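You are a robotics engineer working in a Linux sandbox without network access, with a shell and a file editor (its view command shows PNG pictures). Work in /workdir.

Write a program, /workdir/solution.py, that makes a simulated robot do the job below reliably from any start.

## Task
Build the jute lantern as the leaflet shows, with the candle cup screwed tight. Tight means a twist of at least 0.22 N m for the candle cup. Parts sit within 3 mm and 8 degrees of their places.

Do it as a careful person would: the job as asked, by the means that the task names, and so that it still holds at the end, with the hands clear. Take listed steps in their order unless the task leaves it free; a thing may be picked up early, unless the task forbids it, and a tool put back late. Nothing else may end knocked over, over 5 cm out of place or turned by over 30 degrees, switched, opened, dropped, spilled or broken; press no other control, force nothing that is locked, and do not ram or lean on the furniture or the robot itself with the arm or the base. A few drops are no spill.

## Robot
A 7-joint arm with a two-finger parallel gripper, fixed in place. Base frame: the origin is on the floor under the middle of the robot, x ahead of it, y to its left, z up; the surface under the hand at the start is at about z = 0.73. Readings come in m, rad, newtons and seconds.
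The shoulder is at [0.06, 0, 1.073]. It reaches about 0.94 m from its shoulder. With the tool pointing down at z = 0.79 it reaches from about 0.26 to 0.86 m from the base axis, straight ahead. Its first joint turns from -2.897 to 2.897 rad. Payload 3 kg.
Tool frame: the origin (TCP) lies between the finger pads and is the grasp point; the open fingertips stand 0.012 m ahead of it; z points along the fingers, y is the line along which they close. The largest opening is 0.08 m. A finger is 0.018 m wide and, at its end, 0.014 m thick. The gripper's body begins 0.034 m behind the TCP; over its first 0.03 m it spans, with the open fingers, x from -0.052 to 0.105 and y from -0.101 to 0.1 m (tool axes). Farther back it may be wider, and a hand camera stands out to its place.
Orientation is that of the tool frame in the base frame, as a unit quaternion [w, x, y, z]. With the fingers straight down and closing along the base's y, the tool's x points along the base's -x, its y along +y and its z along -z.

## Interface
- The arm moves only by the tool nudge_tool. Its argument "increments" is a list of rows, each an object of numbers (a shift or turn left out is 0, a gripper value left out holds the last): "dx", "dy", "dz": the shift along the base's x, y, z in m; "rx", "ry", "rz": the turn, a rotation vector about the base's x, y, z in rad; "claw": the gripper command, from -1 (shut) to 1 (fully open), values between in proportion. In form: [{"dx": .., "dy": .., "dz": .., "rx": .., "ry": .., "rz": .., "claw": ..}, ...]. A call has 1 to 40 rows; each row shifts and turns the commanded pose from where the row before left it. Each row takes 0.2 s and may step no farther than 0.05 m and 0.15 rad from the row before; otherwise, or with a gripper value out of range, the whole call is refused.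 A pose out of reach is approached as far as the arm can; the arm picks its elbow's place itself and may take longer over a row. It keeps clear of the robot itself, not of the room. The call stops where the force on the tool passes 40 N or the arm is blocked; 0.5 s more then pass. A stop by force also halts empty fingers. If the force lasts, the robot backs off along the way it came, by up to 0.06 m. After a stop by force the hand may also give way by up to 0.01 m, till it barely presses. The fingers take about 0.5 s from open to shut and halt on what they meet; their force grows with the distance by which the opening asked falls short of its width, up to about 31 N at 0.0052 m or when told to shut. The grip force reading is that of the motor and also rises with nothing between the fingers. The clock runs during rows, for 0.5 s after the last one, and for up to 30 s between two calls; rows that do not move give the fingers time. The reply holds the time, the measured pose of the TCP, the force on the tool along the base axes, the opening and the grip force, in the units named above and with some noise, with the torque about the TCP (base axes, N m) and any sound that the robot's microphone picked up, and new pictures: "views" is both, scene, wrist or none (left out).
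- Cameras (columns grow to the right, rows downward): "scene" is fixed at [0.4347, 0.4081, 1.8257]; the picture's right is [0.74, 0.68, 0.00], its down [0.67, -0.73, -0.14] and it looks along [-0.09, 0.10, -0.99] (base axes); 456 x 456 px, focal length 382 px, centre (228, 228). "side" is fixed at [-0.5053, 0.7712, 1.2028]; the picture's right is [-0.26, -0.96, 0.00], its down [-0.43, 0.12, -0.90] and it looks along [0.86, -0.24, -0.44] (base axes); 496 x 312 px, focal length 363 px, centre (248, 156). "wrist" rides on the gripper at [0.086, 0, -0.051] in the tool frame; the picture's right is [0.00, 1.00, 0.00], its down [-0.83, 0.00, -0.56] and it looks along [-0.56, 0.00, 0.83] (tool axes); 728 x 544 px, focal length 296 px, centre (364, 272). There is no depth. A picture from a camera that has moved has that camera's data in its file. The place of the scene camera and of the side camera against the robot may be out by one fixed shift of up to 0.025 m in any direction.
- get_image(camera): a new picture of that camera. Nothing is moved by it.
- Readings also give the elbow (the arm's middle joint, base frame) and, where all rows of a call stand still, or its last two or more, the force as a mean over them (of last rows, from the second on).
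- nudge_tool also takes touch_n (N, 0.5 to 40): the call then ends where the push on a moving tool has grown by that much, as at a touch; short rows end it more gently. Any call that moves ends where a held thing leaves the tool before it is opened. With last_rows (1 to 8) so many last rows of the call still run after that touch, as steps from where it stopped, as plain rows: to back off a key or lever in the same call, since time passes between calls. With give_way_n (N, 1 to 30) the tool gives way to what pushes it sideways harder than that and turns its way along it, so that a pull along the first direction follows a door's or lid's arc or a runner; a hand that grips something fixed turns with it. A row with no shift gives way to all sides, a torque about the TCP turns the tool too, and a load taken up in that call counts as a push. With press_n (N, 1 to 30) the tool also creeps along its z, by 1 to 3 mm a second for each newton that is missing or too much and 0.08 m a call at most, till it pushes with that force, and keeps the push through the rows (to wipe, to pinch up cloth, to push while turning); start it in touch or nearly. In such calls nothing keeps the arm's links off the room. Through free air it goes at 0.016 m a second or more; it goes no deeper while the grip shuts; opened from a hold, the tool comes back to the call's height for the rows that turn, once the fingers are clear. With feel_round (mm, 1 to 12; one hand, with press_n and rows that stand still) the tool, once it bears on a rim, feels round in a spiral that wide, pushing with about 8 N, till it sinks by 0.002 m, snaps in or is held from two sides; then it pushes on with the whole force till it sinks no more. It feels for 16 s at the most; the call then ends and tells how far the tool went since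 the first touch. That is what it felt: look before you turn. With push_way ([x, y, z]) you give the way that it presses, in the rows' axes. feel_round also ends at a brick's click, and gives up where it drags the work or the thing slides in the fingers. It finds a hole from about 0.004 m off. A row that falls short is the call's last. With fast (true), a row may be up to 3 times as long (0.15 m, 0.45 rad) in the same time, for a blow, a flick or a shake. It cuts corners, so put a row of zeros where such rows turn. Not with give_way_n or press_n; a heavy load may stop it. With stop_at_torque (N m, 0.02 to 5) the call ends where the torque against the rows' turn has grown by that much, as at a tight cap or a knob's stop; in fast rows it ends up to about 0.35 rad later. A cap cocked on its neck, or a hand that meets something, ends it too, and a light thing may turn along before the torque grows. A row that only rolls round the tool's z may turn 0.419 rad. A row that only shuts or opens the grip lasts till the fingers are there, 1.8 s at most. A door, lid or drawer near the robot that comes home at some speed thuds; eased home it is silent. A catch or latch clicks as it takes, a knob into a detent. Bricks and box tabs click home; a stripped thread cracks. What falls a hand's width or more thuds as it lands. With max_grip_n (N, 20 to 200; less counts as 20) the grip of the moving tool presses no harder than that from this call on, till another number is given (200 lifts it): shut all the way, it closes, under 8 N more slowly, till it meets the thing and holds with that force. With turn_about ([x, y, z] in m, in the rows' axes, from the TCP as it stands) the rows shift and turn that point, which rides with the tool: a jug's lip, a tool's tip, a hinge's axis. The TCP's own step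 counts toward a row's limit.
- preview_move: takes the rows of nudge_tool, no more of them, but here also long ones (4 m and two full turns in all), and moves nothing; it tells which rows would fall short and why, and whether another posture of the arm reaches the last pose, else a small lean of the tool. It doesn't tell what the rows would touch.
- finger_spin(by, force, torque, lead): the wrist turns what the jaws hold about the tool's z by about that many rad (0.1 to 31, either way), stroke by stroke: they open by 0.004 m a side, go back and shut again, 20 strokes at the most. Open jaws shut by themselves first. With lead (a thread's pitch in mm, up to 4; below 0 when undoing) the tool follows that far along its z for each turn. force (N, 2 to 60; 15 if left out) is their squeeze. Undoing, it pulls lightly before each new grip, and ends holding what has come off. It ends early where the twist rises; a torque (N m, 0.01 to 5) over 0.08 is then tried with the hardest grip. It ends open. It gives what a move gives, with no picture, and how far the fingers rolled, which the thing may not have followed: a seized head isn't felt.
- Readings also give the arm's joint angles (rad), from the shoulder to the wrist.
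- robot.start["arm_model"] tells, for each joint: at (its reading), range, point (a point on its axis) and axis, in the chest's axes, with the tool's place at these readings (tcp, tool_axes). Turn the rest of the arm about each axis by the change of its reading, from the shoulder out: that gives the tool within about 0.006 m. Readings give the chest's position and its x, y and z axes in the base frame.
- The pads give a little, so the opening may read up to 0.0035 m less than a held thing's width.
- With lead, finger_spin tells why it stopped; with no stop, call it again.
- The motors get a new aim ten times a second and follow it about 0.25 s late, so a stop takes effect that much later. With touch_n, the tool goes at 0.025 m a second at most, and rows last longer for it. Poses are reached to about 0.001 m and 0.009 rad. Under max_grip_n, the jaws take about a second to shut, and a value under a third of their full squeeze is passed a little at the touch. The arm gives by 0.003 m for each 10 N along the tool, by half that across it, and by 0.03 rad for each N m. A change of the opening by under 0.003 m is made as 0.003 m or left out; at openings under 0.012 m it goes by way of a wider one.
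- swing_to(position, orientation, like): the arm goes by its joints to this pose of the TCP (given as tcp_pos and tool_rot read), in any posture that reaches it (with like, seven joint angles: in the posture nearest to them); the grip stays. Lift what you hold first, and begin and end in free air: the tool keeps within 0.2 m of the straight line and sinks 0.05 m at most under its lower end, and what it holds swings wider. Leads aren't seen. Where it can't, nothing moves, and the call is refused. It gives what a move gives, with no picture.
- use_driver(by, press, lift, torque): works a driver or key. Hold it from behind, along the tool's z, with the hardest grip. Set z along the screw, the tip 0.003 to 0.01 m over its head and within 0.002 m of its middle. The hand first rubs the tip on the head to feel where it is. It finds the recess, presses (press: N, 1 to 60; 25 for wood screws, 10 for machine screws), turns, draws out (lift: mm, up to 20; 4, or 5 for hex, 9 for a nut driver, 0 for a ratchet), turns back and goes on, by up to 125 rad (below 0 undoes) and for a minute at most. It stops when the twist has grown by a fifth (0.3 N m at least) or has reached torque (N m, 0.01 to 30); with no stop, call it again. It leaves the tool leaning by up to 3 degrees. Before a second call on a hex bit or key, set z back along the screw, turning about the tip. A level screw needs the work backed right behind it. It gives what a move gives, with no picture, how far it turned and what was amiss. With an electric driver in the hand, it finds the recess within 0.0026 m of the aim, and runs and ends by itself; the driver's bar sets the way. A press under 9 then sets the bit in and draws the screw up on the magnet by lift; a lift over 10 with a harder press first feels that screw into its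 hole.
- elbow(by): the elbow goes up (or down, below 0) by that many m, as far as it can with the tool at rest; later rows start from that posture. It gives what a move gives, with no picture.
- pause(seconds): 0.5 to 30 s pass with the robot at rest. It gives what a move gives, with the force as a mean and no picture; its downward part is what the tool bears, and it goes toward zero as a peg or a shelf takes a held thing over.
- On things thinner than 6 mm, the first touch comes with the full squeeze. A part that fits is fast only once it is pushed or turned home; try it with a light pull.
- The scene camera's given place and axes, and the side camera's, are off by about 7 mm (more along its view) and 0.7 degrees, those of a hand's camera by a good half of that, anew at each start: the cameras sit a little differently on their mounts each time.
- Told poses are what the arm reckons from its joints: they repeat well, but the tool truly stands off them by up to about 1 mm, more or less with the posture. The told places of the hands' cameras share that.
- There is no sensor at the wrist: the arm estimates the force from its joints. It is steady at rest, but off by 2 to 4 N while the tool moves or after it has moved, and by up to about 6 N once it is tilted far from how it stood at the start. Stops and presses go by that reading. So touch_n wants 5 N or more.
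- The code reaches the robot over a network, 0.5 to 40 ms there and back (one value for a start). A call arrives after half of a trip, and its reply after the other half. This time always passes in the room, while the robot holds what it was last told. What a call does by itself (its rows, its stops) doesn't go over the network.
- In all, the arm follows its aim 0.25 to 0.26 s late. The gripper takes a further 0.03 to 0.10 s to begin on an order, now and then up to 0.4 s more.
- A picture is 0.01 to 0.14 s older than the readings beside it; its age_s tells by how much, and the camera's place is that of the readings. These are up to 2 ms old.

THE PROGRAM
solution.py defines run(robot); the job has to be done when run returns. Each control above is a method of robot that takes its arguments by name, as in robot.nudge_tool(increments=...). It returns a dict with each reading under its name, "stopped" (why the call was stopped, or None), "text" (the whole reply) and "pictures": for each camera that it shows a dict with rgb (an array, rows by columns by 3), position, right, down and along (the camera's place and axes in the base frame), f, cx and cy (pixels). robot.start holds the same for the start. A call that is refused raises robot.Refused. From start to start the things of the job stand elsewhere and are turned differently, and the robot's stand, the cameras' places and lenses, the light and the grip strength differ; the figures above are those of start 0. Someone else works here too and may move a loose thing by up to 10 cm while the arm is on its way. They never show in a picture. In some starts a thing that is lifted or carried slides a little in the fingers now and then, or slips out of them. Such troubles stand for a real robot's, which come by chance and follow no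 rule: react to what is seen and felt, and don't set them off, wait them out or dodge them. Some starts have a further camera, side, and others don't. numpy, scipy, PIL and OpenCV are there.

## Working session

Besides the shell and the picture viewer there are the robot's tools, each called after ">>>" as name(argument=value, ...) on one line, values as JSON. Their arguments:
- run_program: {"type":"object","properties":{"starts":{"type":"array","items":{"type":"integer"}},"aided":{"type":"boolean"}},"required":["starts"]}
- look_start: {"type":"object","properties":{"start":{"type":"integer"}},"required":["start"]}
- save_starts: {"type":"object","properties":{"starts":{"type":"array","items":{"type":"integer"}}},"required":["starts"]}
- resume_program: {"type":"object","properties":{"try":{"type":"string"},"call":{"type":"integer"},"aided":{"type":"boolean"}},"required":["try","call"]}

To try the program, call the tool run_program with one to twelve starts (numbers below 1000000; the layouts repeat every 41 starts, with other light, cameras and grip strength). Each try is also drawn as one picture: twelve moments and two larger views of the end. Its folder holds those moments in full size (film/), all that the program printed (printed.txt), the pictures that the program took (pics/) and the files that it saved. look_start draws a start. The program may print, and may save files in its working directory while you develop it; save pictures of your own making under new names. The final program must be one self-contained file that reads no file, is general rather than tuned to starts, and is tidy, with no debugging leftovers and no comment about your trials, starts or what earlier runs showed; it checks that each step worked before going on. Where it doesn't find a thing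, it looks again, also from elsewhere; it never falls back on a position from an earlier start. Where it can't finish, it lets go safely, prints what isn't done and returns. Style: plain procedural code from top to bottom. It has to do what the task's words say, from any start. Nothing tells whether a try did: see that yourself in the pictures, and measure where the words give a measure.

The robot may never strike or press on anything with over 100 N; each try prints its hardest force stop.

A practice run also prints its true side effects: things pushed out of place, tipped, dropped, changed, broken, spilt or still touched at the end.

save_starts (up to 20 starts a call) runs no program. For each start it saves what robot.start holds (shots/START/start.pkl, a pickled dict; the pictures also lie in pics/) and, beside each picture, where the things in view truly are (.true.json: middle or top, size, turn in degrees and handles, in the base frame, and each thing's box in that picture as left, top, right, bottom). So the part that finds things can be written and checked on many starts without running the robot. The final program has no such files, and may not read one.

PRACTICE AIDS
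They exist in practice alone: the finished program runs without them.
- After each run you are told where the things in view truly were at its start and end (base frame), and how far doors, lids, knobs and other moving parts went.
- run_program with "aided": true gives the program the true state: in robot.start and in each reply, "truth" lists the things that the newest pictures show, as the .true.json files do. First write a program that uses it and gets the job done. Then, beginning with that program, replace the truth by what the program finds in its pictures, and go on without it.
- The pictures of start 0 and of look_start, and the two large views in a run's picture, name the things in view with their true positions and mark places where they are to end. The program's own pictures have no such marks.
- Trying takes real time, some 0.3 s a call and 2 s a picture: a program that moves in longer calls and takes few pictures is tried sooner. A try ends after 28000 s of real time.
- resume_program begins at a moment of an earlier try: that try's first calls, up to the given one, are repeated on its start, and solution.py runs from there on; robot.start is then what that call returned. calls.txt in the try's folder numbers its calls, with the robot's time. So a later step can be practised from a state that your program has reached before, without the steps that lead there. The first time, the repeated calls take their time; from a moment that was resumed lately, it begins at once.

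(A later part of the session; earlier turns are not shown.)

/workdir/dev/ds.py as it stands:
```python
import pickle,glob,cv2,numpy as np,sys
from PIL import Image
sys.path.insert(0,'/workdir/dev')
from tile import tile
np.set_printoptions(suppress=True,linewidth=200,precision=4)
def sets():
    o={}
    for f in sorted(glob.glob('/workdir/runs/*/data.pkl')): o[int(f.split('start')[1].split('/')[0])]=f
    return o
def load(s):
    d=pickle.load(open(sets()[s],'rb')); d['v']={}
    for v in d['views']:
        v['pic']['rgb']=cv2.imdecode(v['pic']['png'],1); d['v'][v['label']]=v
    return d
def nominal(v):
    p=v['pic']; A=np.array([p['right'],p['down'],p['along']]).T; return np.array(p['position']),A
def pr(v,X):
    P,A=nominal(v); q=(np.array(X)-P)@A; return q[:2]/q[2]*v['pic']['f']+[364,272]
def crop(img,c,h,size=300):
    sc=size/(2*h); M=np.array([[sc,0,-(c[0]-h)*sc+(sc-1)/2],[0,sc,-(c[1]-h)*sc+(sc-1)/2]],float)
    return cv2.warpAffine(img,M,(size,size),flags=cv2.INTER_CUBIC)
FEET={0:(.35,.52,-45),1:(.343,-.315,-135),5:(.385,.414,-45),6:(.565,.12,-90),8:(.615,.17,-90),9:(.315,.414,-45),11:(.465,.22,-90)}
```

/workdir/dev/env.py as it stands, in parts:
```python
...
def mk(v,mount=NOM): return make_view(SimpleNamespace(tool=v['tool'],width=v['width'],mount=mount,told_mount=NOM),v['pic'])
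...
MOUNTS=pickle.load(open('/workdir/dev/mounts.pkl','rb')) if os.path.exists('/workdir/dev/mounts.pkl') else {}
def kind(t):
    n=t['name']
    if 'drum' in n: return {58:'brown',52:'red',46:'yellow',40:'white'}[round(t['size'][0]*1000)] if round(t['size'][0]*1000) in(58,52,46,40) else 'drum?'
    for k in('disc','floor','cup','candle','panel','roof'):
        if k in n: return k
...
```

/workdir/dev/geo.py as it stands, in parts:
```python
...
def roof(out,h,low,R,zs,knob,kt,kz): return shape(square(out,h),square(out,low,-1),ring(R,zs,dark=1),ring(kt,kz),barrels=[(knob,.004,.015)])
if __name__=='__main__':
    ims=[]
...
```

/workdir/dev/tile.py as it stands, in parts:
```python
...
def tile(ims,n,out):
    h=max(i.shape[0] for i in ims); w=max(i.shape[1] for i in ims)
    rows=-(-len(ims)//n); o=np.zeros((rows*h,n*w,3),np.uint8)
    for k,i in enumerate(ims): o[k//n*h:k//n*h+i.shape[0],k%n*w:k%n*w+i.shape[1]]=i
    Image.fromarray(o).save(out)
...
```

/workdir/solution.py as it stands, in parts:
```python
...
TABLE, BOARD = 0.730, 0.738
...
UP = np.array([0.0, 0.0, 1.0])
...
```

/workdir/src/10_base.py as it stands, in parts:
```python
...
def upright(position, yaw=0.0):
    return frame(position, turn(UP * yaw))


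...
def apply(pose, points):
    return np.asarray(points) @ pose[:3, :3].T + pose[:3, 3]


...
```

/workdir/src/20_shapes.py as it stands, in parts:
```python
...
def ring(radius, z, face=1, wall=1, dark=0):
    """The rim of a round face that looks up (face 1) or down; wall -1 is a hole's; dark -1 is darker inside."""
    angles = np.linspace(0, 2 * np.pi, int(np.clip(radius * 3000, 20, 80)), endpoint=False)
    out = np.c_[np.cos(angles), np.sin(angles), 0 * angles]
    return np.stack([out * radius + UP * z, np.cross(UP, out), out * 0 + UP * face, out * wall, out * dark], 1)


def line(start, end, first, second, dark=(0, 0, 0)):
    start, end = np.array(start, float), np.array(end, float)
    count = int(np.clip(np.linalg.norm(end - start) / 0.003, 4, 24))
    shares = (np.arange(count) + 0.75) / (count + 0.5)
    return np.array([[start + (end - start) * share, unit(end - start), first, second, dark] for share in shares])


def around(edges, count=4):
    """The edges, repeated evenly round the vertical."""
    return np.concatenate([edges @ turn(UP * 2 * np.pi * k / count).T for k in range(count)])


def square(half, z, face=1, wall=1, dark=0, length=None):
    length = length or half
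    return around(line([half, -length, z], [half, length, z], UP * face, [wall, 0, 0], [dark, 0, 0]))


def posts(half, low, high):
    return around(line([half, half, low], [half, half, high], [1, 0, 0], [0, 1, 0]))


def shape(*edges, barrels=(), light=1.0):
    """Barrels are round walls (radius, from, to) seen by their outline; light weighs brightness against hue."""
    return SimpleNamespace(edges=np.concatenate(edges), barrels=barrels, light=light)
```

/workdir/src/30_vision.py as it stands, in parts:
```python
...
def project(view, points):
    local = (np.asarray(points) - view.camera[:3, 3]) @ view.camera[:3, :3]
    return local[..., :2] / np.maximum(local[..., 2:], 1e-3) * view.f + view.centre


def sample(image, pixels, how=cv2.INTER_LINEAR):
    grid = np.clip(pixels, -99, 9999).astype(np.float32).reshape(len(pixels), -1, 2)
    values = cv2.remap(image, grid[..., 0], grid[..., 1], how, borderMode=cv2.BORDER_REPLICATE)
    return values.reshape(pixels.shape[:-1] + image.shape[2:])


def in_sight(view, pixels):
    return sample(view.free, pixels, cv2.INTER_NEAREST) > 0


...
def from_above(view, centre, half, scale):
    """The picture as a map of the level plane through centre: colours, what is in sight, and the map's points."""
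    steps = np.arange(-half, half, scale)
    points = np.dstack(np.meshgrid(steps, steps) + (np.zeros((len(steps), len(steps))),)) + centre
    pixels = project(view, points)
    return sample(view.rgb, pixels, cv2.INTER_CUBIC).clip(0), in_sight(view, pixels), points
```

View /workdir/v/a.png

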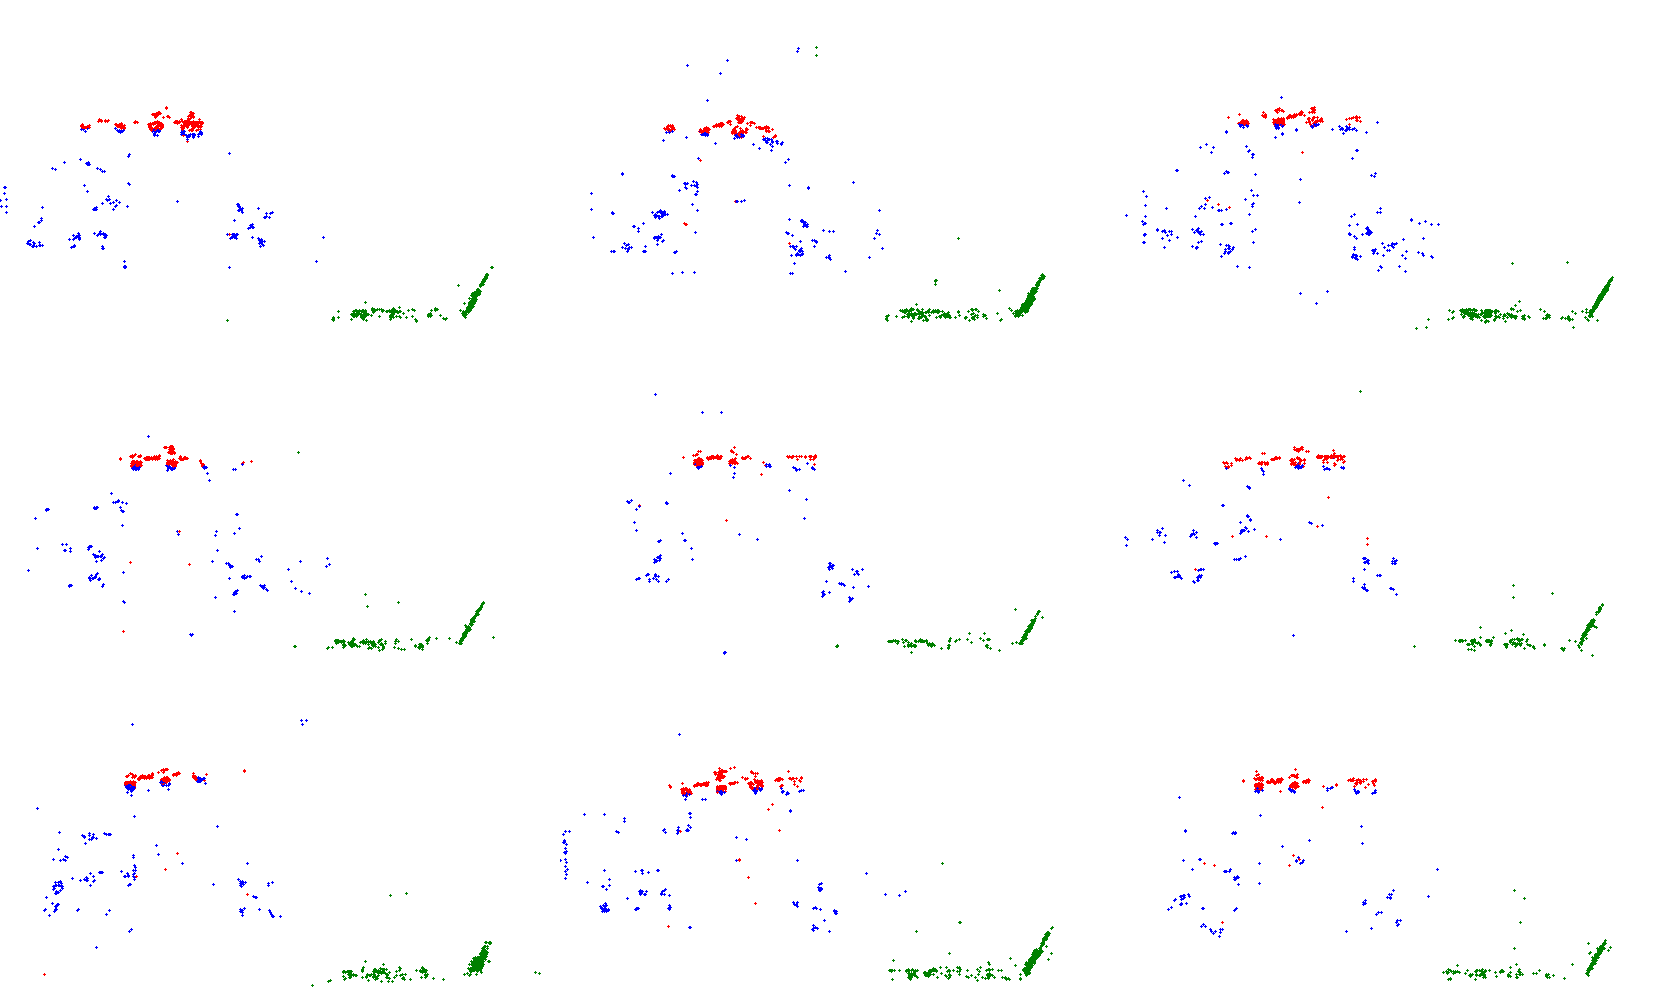

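```bash
cd /workdir; cat > dev/t_col.py <<'E'
from env import *
feet=pickle.load(open('dev/feet.pkl','rb'))
def disk(r0,r1,z): 
    a=np.arange(90)*2.4; r=np.linspace(r0,r1,90); return np.c_[r*np.cos(a),r*np.sin(a),0*a+z]
PR=dict(brown=disk(.010,.026,.011),red=disk(.01,.0235,.011),yellow=disk(.01,.0205,.01),white=disk(.01,.0175,.009),disc=disk(.009,.013,.005),cup=disk(.004,.021,.012),candle=disk(.007,.016,.0135),floor=disk(.017,.033,.002),roof=disk(.02,.042,-.002),panel=np.c_[np.linspace(-.035,.035,30),np.zeros(30),np.full(30,.045)])
def tone(c):
    l=np.log(c+8); return np.array([l.mean(),l[0]-l[1],l[1]-l[2]])
R={}
for s in sorted(sets()):
    d=load(s); V=[mk(d['v'][k],MOUNTS[s]) for k in('survey','board0','board1')]
    F=feet[s]; ref=tone(np.median(sample(V[0].rgb,project(V[0],apply(F,disk(.078,.09,0)))),0)); reff=tone(sample(V[0].rgb,project(V[0],apply(F,disk(.025,.06,.022)))).mean(0))
    R.setdefault('foot',[]).append(reff-ref); R.setdefault('table(abs)',[]).append(ref)
    for k,t in enumerate(d['parts']):
        if kind(t) is None: continue
        for v in V[1:]+[mk(d['v']['part%s%d'%(a,k)],MOUNTS[s]) for a in 'AB']:
            px=project(v,apply(upright(t['centre'],np.radians(t['yaw'])),PR[kind(t)]))
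            if in_sight(v,px).mean()>.95 and np.linalg.norm(v.camera[:2,3]-t['centre'][:2])<.25:
                c=tone(sample(v.rgb,px).mean(0)); R.setdefault(kind(t),[]).append(c-ref); R.setdefault(kind(t)+'/foot',[]).append(c-reff)
for k in sorted(R):
    a=np.array(R[k]); print('%-12s'%k,len(a),'med',np.median(a,0).round(2),'sd',a.std(0).round(2),'lo',a.min(0).round(2),'hi',a.max(0).round(2))
E
python dev/t_col.py
```

```text
brown        37 med [-0.26  0.13  0.14] sd [0.22 0.02 0.02] lo [-0.69  0.1   0.1 ] hi [0.14 0.16 0.18]
brown/foot   37 med [-0.18  0.05  0.02] sd [0.24 0.02 0.02] lo [-0.68  0.02 -0.01] hi [0.23 0.09 0.06]
candle       38 med [ 0.03 -0.02 -0.  ] sd [0.2  0.02 0.02] lo [-0.23 -0.08 -0.09] hi [0.57 0.   0.03]
candle/foot  38 med [ 0.12 -0.1  -0.12] sd [0.19 0.02 0.02] lo [-0.14 -0.16 -0.21] hi [ 0.67 -0.08 -0.09]
cup          39 med [-0.74  0.23  1.  ] sd [0.25 0.03 0.08] lo [-1.19  0.16  0.83] hi [-0.43  0.29  1.18]
cup/foot     39 med [-0.71  0.16  0.88] sd [0.26 0.03 0.08] lo [-1.21  0.08  0.71] hi [-0.3   0.21  1.05]
disc         109 med [-0.6   0.17  0.03] sd [0.25 0.06 0.05] lo [-1.08 -0.01 -0.09] hi [-0.04  0.23  0.1 ]
disc/foot    109 med [-0.52  0.09 -0.09] sd [0.26 0.06 0.05] lo [-1.04 -0.09 -0.23] hi [ 0.08  0.16 -0.02]
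floor        39 med [-0.46  0.09  0.15] sd [0.26 0.02 0.02] lo [-0.73  0.05  0.08] hi [0.32 0.12 0.17]
floor/foot   39 med [-0.36  0.01  0.03] sd [0.27 0.02 0.02] lo [-0.66 -0.03 -0.03] hi [0.41 0.04 0.06]
foot         13 med [-0.09  0.08  0.12] sd [0.04 0.   0.01] lo [-0.16  0.07  0.1 ] hi [0.01 0.09 0.14]
panel        140 med [-0.25  0.09  0.11] sd [0.22 0.02 0.02] lo [-0.52  0.04  0.04] hi [0.43 0.12 0.13]
panel/foot   140 med [-0.16  0.01 -0.01] sd [0.22 0.02 0.02] lo [-0.41 -0.04 -0.07] hi [0.52 0.04 0.02]
red          35 med [-0.21  0.28  0.08] sd [0.25 0.06 0.01] lo [-0.59  0.16  0.05] hi [0.35 0.35 0.1 ]
red/foot     35 med [-0.16  0.21 -0.04] sd [0.25 0.05 0.02] lo [-0.51  0.08 -0.08] hi [ 0.44  0.27 -0.01]
roof         39 med [-0.45  0.09  0.13] sd [0.26 0.02 0.02] lo [-0.77  0.05  0.07] hi [0.26 0.11 0.15]
roof/foot    39 med [-0.37  0.01  0.01] sd [0.26 0.02 0.02] lo [-0.66 -0.03 -0.04] hi [0.36 0.04 0.03]
table(abs)   13 med [5.09 0.09 0.13] sd [0.12 0.02 0.02] lo [4.84 0.07 0.1 ] hi [5.32 0.17 0.19]
white        37 med [0.06 0.03 0.03] sd [0.27 0.04 0.02] lo [-0.79 -0.05 -0.03] hi [0.55 0.17 0.08]
white/foot   37 med [ 0.16 -0.05 -0.09] sd [0.29 0.04 0.02] lo [-0.8  -0.13 -0.15] hi [ 0.65  0.09 -0.02]
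yellow       34 med [-0.09  0.1   0.29] sd [0.21 0.02 0.04] lo [-0.45  0.05  0.21] hi [0.28 0.14 0.35]
yellow/foot  34 med [-0.01  0.02  0.17] sd [0.23 0.02 0.04] lo [-0.38 -0.03  0.1 ] hi [0.43 0.06 0.22]
```

```bash
cd /workdir; cat >> src/20_shapes.py <<'E'


def patch(inner, outer, z):
    """Points spread over a level ring."""
    angles, radii = np.arange(90) * 2.4, np.linspace(inner, outer, 90)
    return np.c_[radii * np.cos(angles), radii * np.sin(angles), 0 * radii + z]


def part(name, form, face, height, radius, paint, hue, period=0.0):
    """A part has its origin under its middle. face is the height of the edges that show best from above.

    paint are points that show its hue, which is counted from the foot's; period is its symmetry (0: round).
    """
    return SimpleNamespace(name=name, form=form, face=face, height=height, radius=radius, paint=paint,
                           hue=np.array(hue), period=period)


def drum(colour, radius, height, hue):
    form = shape(ring(HOLE, height, wall=-1, dark=-1), ring(radius - 0.002, height), ring(radius - 0.0002, 0.0024, -1),
                 barrels=[(radius - 0.0002, 0.0024, height - 0.0024)])
    return part(colour + " drum", form, height, height, radius, patch(0.01, radius - 0.0025, height), hue)


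def panel_form():
    half, thick, top = 0.0378, 0.0025, 0.09
    edges = []
    for side in (-1, 1):
        edges.append(line([-half, side * thick, top], [half, side * thick, top], UP, [0, side, 0]))
        edges.append(line([side * half, -thick, top], [side * half, thick, top], UP, [side, 0, 0]))
        edges.append(line([side * half, -thick, 0], [side * half, thick, 0], -UP, [side, 0, 0]))
        for face in (-1, 1):
            for low, high in ((0, 0.012), (0.081, top)):
                corner = np.array([side * half, face * thick, 0])
                edges.append(line(corner + UP * low, corner + UP * high, [side, 0, 0], [0, face, 0]))
    return shape(*edges)


def floor_form():
    ends = [line([0.0405, side * 0.0386, RIM], [0.0455, side * 0.0386, RIM], UP, [0, -side, 0], [0, -side, 0])
            for side in (-1, 1)]
    return shape(square(0.052, RIM), square(0.04585, RIM, wall=-1, dark=-1, length=0.037),
                 square(0.0402, RIM, dark=1, length=0.034), square(0.035, RIM, wall=-1, dark=-1),
                 around(np.concatenate(ends)), ring(0.0139, 0.02), square(0.0044, 0.02, wall=-1, dark=-1, length=0.0035))


HOLE, RIM, SLOT = 0.0075, 0.018, 0.043
BASE, SHOULDER, TENON, STUD = 0.024, 0.136, 0.156, 0.166

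FOOT = part("foot", shape(ring(0.0647, 0.022), ring(0.0069, 0.022, -1), ring(0.0061, SHOULDER), ring(0.0021, STUD),
                          posts(0.004, SHOULDER + 0.002, TENON - 0.002),
                          barrels=[(0.0069, BASE, SHOULDER - 0.001), (0.0029, TENON + 0.001, STUD - 0.002)], light=0.4),
            0.022, STUD, 0.065, patch(0.025, 0.06, 0.022), (0, 0), np.pi / 2)
BROWN = drum("brown", 0.029, 0.022, (0.05, 0.02))
RED = drum("red", 0.026, 0.022, (0.21, -0.04))
YELLOW = drum("yellow", 0.023, 0.020, (0.02, 0.17))
WHITE = drum("white", 0.020, 0.018, (-0.05, -0.09))
DISC = part("walnut disc", shape(ring(HOLE, 0.01, wall=-1, dark=-1), ring(0.014, 0.01), ring(0.016, 0.008),
                                 ring(0.016, 0.002, -1), barrels=[(0.016, 0.002, 0.008)]),
            0.01, 0.01, 0.016, patch(0.009, 0.013, 0.01), (0.09, -0.09))
FLOOR = part("floor", floor_form(), RIM, 0.02, 0.052, patch(0.017, 0.033, 0.012), (0.01, 0.03), np.pi / 2)
CUP = part("candle cup", shape(ring(0.0187, 0.024, wall=-1), ring(0.0218, 0.024), ring(0.0216, 0.008, -1),
                               barrels=[(0.0217, 0.008, 0.023)]),
           0.024, 0.024, 0.022, patch(0.004, 0.021, 0.024), (0.16, 0.88))
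CANDLE = part("candle", shape(ring(0.0174, 0.04), ring(0.0179, 0.003, -1), barrels=[(0.0179, 0.004, 0.039)]),
              0.04, 0.053, 0.018, patch(0.007, 0.016, 0.04), (-0.1, -0.12))
PANEL = part("panel", panel_form(), 0.09, 0.09, 0.038, np.linspace([-0.035, 0, 0.09], [0.035, 0, 0.09], 30),
             (0.01, -0.01), np.pi)
ROOF = part("roof", shape(square(0.054, 0.013), square(0.054, 0, -1), ring(0.0455, 0.016, dark=1), ring(0.006, 0.036),
                          barrels=[(0.01, 0.023, 0.033)]),
            0.015, 0.036, 0.054, patch(0.02, 0.042, 0.016), (0.01, 0.01), np.pi / 2)
E
cat > src/40_find.py <<'E'


# ---------------------------------------------------------------- finding parts

def scan(view, kind, centre, half, count):
    """The poses near centre at which the part's top edges match the picture best."""
    scale = 0.001
    colours, seen, points = from_above(view, np.r_[centre[:2], centre[2] + kind.face], half + kind.radius * 1.5, scale)
    colours = cv2.GaussianBlur(colours, (0, 0), 0.8)
    level = cv2.GaussianBlur(colours.mean(2), (0, 0), 4)[..., None] + 15
    slope = (cv2.Sobel(colours, -1, 1, 0) + 1j * cv2.Sobel(colours, -1, 0, 1)) / 8 / level
    grain, rise = (slope ** 2).mean(2), slope.mean(2)
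    grain, rise = seen * grain / (np.abs(grain) + 0.025 ** 2), seen * rise / (np.abs(rise) + 0.04)
    image = cv2.GaussianBlur(np.dstack([grain.real, grain.imag, rise.real, rise.imag]).astype(np.float32), (0, 0), 0.7)
    edges = kind.form.edges[np.abs(kind.form.edges[:, 0, 2] - kind.face) < 0.0035]
    edges = edges[np.abs(edges[:, 1, 2]) < 0.5]
    size = int(kind.radius * 1.5 / scale)
    yaws = np.arange(0, kind.period, 0.07) if kind.period and kind is not FOOT else [0.0]
    scores = []
    for yaw in yaws:
        at, along, dark = ((edges[:, k, 0] + 1j * edges[:, k, 1]) * np.exp(1j * yaw) for k in (0, 1, 4))
        stencil = np.zeros((2 * size + 1, 2 * size + 1, 4), np.float32)
        cells = np.round([at.imag / scale, at.real / scale]).astype(int) + size
        np.add.at(stencil, tuple(cells), -np.c_[(along ** 2).real, (along ** 2).imag, dark.real, dark.imag])
        scores.append(cv2.matchTemplate(image, stencil, cv2.TM_CCORR))
    best = np.max(scores, 0)
    rows, columns = np.nonzero(best == cv2.dilate(best, np.ones((13, 13))))
    order = np.argsort(-best[rows, columns])[:count]
    return [upright(points[i + size, j + size] - UP * kind.face, yaws[np.argmax([s[i, j] for s in scores])])
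            for i, j in zip(rows[order], columns[order])]


def hue_of(view, points):
    pixels = project(view, points)
    seen = in_sight(view, pixels)
    if seen.mean() < 0.4:
        return np.full(2, 9.0)
    return -np.diff(np.log(sample(view.rgb, pixels)[seen].mean(0) + 8))


def likeness(w, view, kind, pose):
    """How well the hue at this pose agrees with the part's (0 to 1)."""
    miss = np.linalg.norm(hue_of(view, apply(pose, kind.paint)) - w.hue - kind.hue)
    return np.exp(-(miss / (0.09 + 0.3 * np.linalg.norm(kind.hue))) ** 3)


def spot(w, view, kind, centre, half, count=10):
    """Where the part may be in this picture, as (score, pose), the likeliest first."""
    found = []
    for pose in scan(view, kind, centre, half, count):
        if likeness(w, view, kind, pose) > 0.1:
            pose, edges = fit([view], kind.form, pose, [0.003, 0.003, 0.001, 0.03, 0.03, 0.05 * bool(kind.period)], (2, 1.5, 1))
            found.append((edges * likeness(w, view, kind, pose), pose))
    return sorted(found, key=lambda entry: -entry[0])
E
cat > dev/t_find.py <<'E'
from env import *
import time
feet=pickle.load(open('dev/feet.pkl','rb'))
K=dict(brown=BROWN,red=RED,yellow=YELLOW,white=WHITE,disc=DISC,floor=FLOOR,cup=CUP,candle=CANDLE,panel=PANEL,roof=ROOF)
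if __name__=='__main__':
  R={}; t0=time.time()
  for s in sorted(sets()):
    d=load(s); V=[mk(d['v'][k],MOUNTS[s]) for k in('survey','board0','board1')]
    w=SimpleNamespace(hue=hue_of(V[0],apply(feet[s],FOOT.paint)))
    for n,k in K.items():
        if len(sys.argv)>1 and n not in sys.argv[1:]: continue
        b=n in('brown','red','yellow','white','disc'); v=V[1+b]; c=apply(upright(d['board']['centre'],np.radians(d['board']['yaw'])),[-.6*b,0,0]); c[2]=BOARD
        f=spot(w,v,k,c,.26,20 if n=='panel' else 14); T=[t for t in d['parts'] if kind(t)==n]
        e=np.array([[np.linalg.norm(p[:2,3]-t['centre'][:2]) for t in T] for q,p in f]).reshape(-1,len(T))
        tr=[max([q for (q,p),x in zip(f,e[:,i]) if x<.008],default=0) for i in range(len(T))]
        fa=max([(q,p[:2,3].round(3).tolist()) for (q,p),x in zip(f,e) if x.min()>.008],default=(0,0))
        R.setdefault(n,[]).append((min(tr),fa[0]))
        if min(tr)<fa[0]+.1: print(s,n,np.round(tr,2),fa,[kind(t) for t in d['parts'] if fa[0] and np.linalg.norm(np.subtract(t['centre'][:2],fa[1]))<.06])
  for n in R: a=np.array(R[n]); print(n,'true',np.sort(a[:,0]).round(2),'false',np.sort(a[:,1]).round(2)[-5:])
  print(time.time()-t0)
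E
python dev/t_find.py
```

```text
0 disc [0.59 0.75 0.48] (np.float64(0.4706666232757544), [0.022, 0.765]) ['red']
0 panel [0.79 0.61 0.81 0.  ] (np.float64(0.6423752307739196), [0.425, 0.291]) ['floor']
1 white [0.28] (np.float64(0.19125047715080498), [0.623, -0.309]) []
1 panel [0.47 0.53 0.7  0.  ] (np.float64(0.5905930245168538), [0.122, -0.435]) ['floor']
2 disc [0.33 0.49 0.45] (np.float64(0.252301476106035), [0.066, 0.634]) ['red']
2 panel [0.69 0.58 0.68 0.  ] (np.float64(0.6763215131112984), [0.387, 0.204]) []
3 panel [0.78 0.65 0.83 0.  ] (np.float64(0.38729457849639215), [0.387, 0.187]) ['floor']
4 disc [0.85 0.14 0.65] (np.float64(0.7058042220422973), [0.516, 0.475]) ['red']
4 panel [0.84 0.69 0.68 0.  ] (np.float64(0.7614932545314236), [0.388, -0.079]) ['floor']
5 disc [0.59 0.86 0.56] (np.float64(0.7264280888845861), [0.094, 0.697]) ['red']
5 panel [0.7  0.69 0.84 0.  ] (np.float64(0.7581779378551033), [0.496, 0.129]) ['floor']
6 disc [0.82 0.58 0.65] (np.float64(0.49788219427997), [0.563, 0.482]) ['red']
6 panel [0.86 0.72 0.78 0.  ] (np.float64(0.5287506163926537), [0.468, -0.063]) ['floor']
7 yellow [0] (np.float64(0.2614081663794659), [0.347, 0.52]) []
7 disc [0.78 0.72 0.54] (np.float64(0.6372042781472421), [0.01, 0.747]) ['red']
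7 candle [0] (np.float64(0.09071008159570705), [0.566, 0.392]) ['panel', 'panel']
7 panel [0.8  0.64 0.76 0.  ] (np.float64(0.7900140642883224), [0.464, 0.259]) ['floor']
8 disc [0.82 0.64 0.54] (np.float64(0.5890880576379302), [0.615, 0.484]) ['red']
8 panel [0.8  0.67 0.8  0.  ] (np.float64(0.714806505051738), [0.519, -0.066]) ['floor']
9 disc [0.53 0.71 0.46] (np.float64(0.4075900528536828), [0.022, 0.583]) ['red']
9 panel [0.75 0.59 0.82 0.  ] (np.float64(0.47761562682321984), [0.366, 0.145]) ['floor']
10 disc [0.   0.47 0.75] (np.float64(0.5759583583102189), [0.506, 0.564]) ['red']
10 panel [0.77 0.66 0.   0.77] (np.float64(0.8157763183852729), [0.435, -0.012]) ['floor']
11 panel [0.82 0.67 0.73 0.  ] (np.float64(0.7480453914459068), [0.371, -0.037]) ['floor']
12 disc [0.16 0.43 0.51] (np.float64(0.516251405638702), [0.552, 0.595]) ['red']
12 panel [0.77 0.72 0.79 0.  ] (np.float64(0.6807290302027357), [0.592, -0.052]) ['floor']
brown true [0.4  0.51 0.69 0.71 0.75 0.76 0.77 0.77 0.78 0.78 0.82 0.89 0.9 ] false [0.28 0.52 0.57 0.65 0.65]
red true [0.41 0.61 0.61 0.61 0.71 0.73 0.74 0.75 0.76 0.77 0.79 0.83 0.83] false [0.18 0.19 0.25 0.33 0.38]
yellow true [0.   0.4  0.44 0.47 0.53 0.55 0.57 0.59 0.6  0.61 0.66 0.67 0.71] false [0.19 0.26 0.27 0.28 0.3 ]
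white true [0.28 0.47 0.48 0.48 0.53 0.56 0.61 0.63 0.65 0.66 0.7  0.7  0.76] false [0.27 0.27 0.28 0.32 0.35]
disc true [0.   0.14 0.16 0.33 0.46 0.48 0.52 0.54 0.54 0.56 0.58 0.58 0.73] false [0.58 0.59 0.64 0.71 0.73]
floor true [0.57 0.8  0.83 0.86 0.87 0.88 0.9  0.91 0.92 0.92 0.94 0.94 0.95] false [0.54 0.54 0.55 0.56 0.57]
cup true [0.65 0.66 0.69 0.71 0.72 0.75 0.76 0.79 0.8  0.81 0.82 0.83 0.84] false [0. 0. 0. 0. 0.]
candle true [0.   0.47 0.66 0.68 0.72 0.73 0.77 0.79 0.79 0.79 0.81 0.81 0.86] false [0.2  0.23 0.24 0.24 0.31]
panel true [0. 0. 0. 0. 0. 0. 0. 0. 0. 0. 0. 0. 0.] false [0.75 0.76 0.76 0.79 0.82]
roof true [0.51 0.51 0.52 0.61 0.63 0.67 0.72 0.72 0.73 0.75 0.76 0.79 0.8 ] false [0.41 0.45 0.46 0.47 0.52]
89.08171033859253
```

```bash
cd /workdir; cat > dev/t_f2.py <<'E'
from t_find import *
ims=[]
for s in sorted(sets()):
    d=load(s); v=mk(d['v']['survey']); w=SimpleNamespace(hue=np.array([.17,.25]))
    c=v.camera[:3,3]*[1,1,0]+UP*TABLE; f=[]
    for p in scan(v,FOOT,c,.3,12):
        p,q=fit([v],FOOT.form,p,[.004,.004,.005,0,0,0],(4,3,2,2))
        rod=hue_of(v,apply(p,np.linspace([0,0,.04],[0,0,.13],20)))-hue_of(v,apply(p,FOOT.paint))
        f.append((round(q*likeness(w,v,FOOT,p),2),rod.round(2).tolist(),round(np.linalg.norm(p[:2,3]-feet[s][:2,3]),3)))
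    print(s,[tuple(map(lambda a:a if isinstance(a,list) else float(a),x)) for x in sorted(f)[::-1][:3]])
    js=np.array([x['joints'] for x in d['views']]); print('    min j4',js[:,3].min())
    if s in(4,10,12,2):
        v=mk(d['v']['board1'],MOUNTS[s])
        for t in d['parts']:
            if kind(t)=='disc': ims.append(crop(v.rgb,project(v,t['centre']),32,250).clip(0,255).astype(np.uint8))
tile(ims,6,'v/a.png')
E
python dev/t_f2.py
```

```text
0 [(0.5, [0.12999999523162842, 0.18000000715255737], 0.002), (0.1, [-0.019999999552965164, -0.0], 0.206), (0.08, [0.019999999552965164, 0.009999999776482582], 0.211)]
    min j4 0.475
1 [(0.5, [0.15000000596046448, 0.17000000178813934], 0.007), (0.14, [-0.009999999776482582, 0.019999999552965164], 0.216), (0.12, [-0.009999999776482582, 0.019999999552965164], 0.219)]
    min j4 1.641
2 [(0.13, [0.12999999523162842, 0.17000000178813934], 0.005), (0.02, [0.0, -0.0], 0.257), (0.01, [-0.009999999776482582, -0.05999999865889549], 0.28)]
    min j4 0.44
3 [(0.55, [0.11999999731779099, 0.18000000715255737], 0.005), (0.19, [-0.029999999329447746, -0.009999999776482582], 0.386), (0.13, [-0.07000000029802322, -0.05000000074505806], 0.386)]
    min j4 0.478
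4 [(0.56, [0.14000000059604645, 0.17000000178813934], 0.007), (0.23, [0.019999999552965164, 0.03999999910593033], 0.022), (0.08, [0.019999999552965164, 0.019999999552965164], 0.308)]
    min j4 0.977
5 [(0.53, [0.15000000596046448, 0.17000000178813934], 0.004), (0.32, [0.15000000596046448, 0.18000000715255737], 0.001), (0.16, [0.009999999776482582, 0.05000000074505806], 0.239)]
    min j4 0.435
6 [(0.45, [0.14000000059604645, 0.1899999976158142], 0.002), (0.14, [-0.009999999776482582, 0.009999999776482582], 0.241), (0.12, [0.019999999552965164, -0.019999999552965164], 0.251)]
    min j4 0.822
7 [(0.46, [0.14000000059604645, 0.20000000298023224], 0.006), (0.16, [0.029999999329447746, 0.029999999329447746], 0.27), (0.15, [-0.019999999552965164, 0.019999999552965164], 0.225)]
    min j4 0.421
8 [(0.43, [0.12999999523162842, 0.1899999976158142], 0.007), (0.17, [-0.0, -0.0], 0.014), (0.14, [0.029999999329447746, -0.0], 0.288)]
    min j4 0.429
9 [(0.48, [0.14000000059604645, 0.20000000298023224], 0.003), (0.14, [0.029999999329447746, 0.05000000074505806], 0.216), (0.13, [0.009999999776482582, 0.019999999552965164], 0.21)]
    min j4 1.552
10 [(0.46, [0.11999999731779099, 0.18000000715255737], 0.008), (0.17, [0.029999999329447746, 0.029999999329447746], 0.252), (0.16, [0.0, 0.019999999552965164], 0.229)]
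    min j4 0.473
11 [(0.56, [0.15000000596046448, 0.1899999976158142], 0.004), (0.15, [0.07000000029802322, 0.019999999552965164], 0.333), (0.14, [0.05999999865889549, 0.029999999329447746], 0.322)]
    min j4 0.356
12 [(0.5, [0.15000000596046448, 0.1599999964237213], 0.001), (0.17, [-0.009999999776482582, -0.009999999776482582], 0.198), (0.15, [0.009999999776482582, 0.029999999329447746], 0.179)]
    min j4 0.433
```

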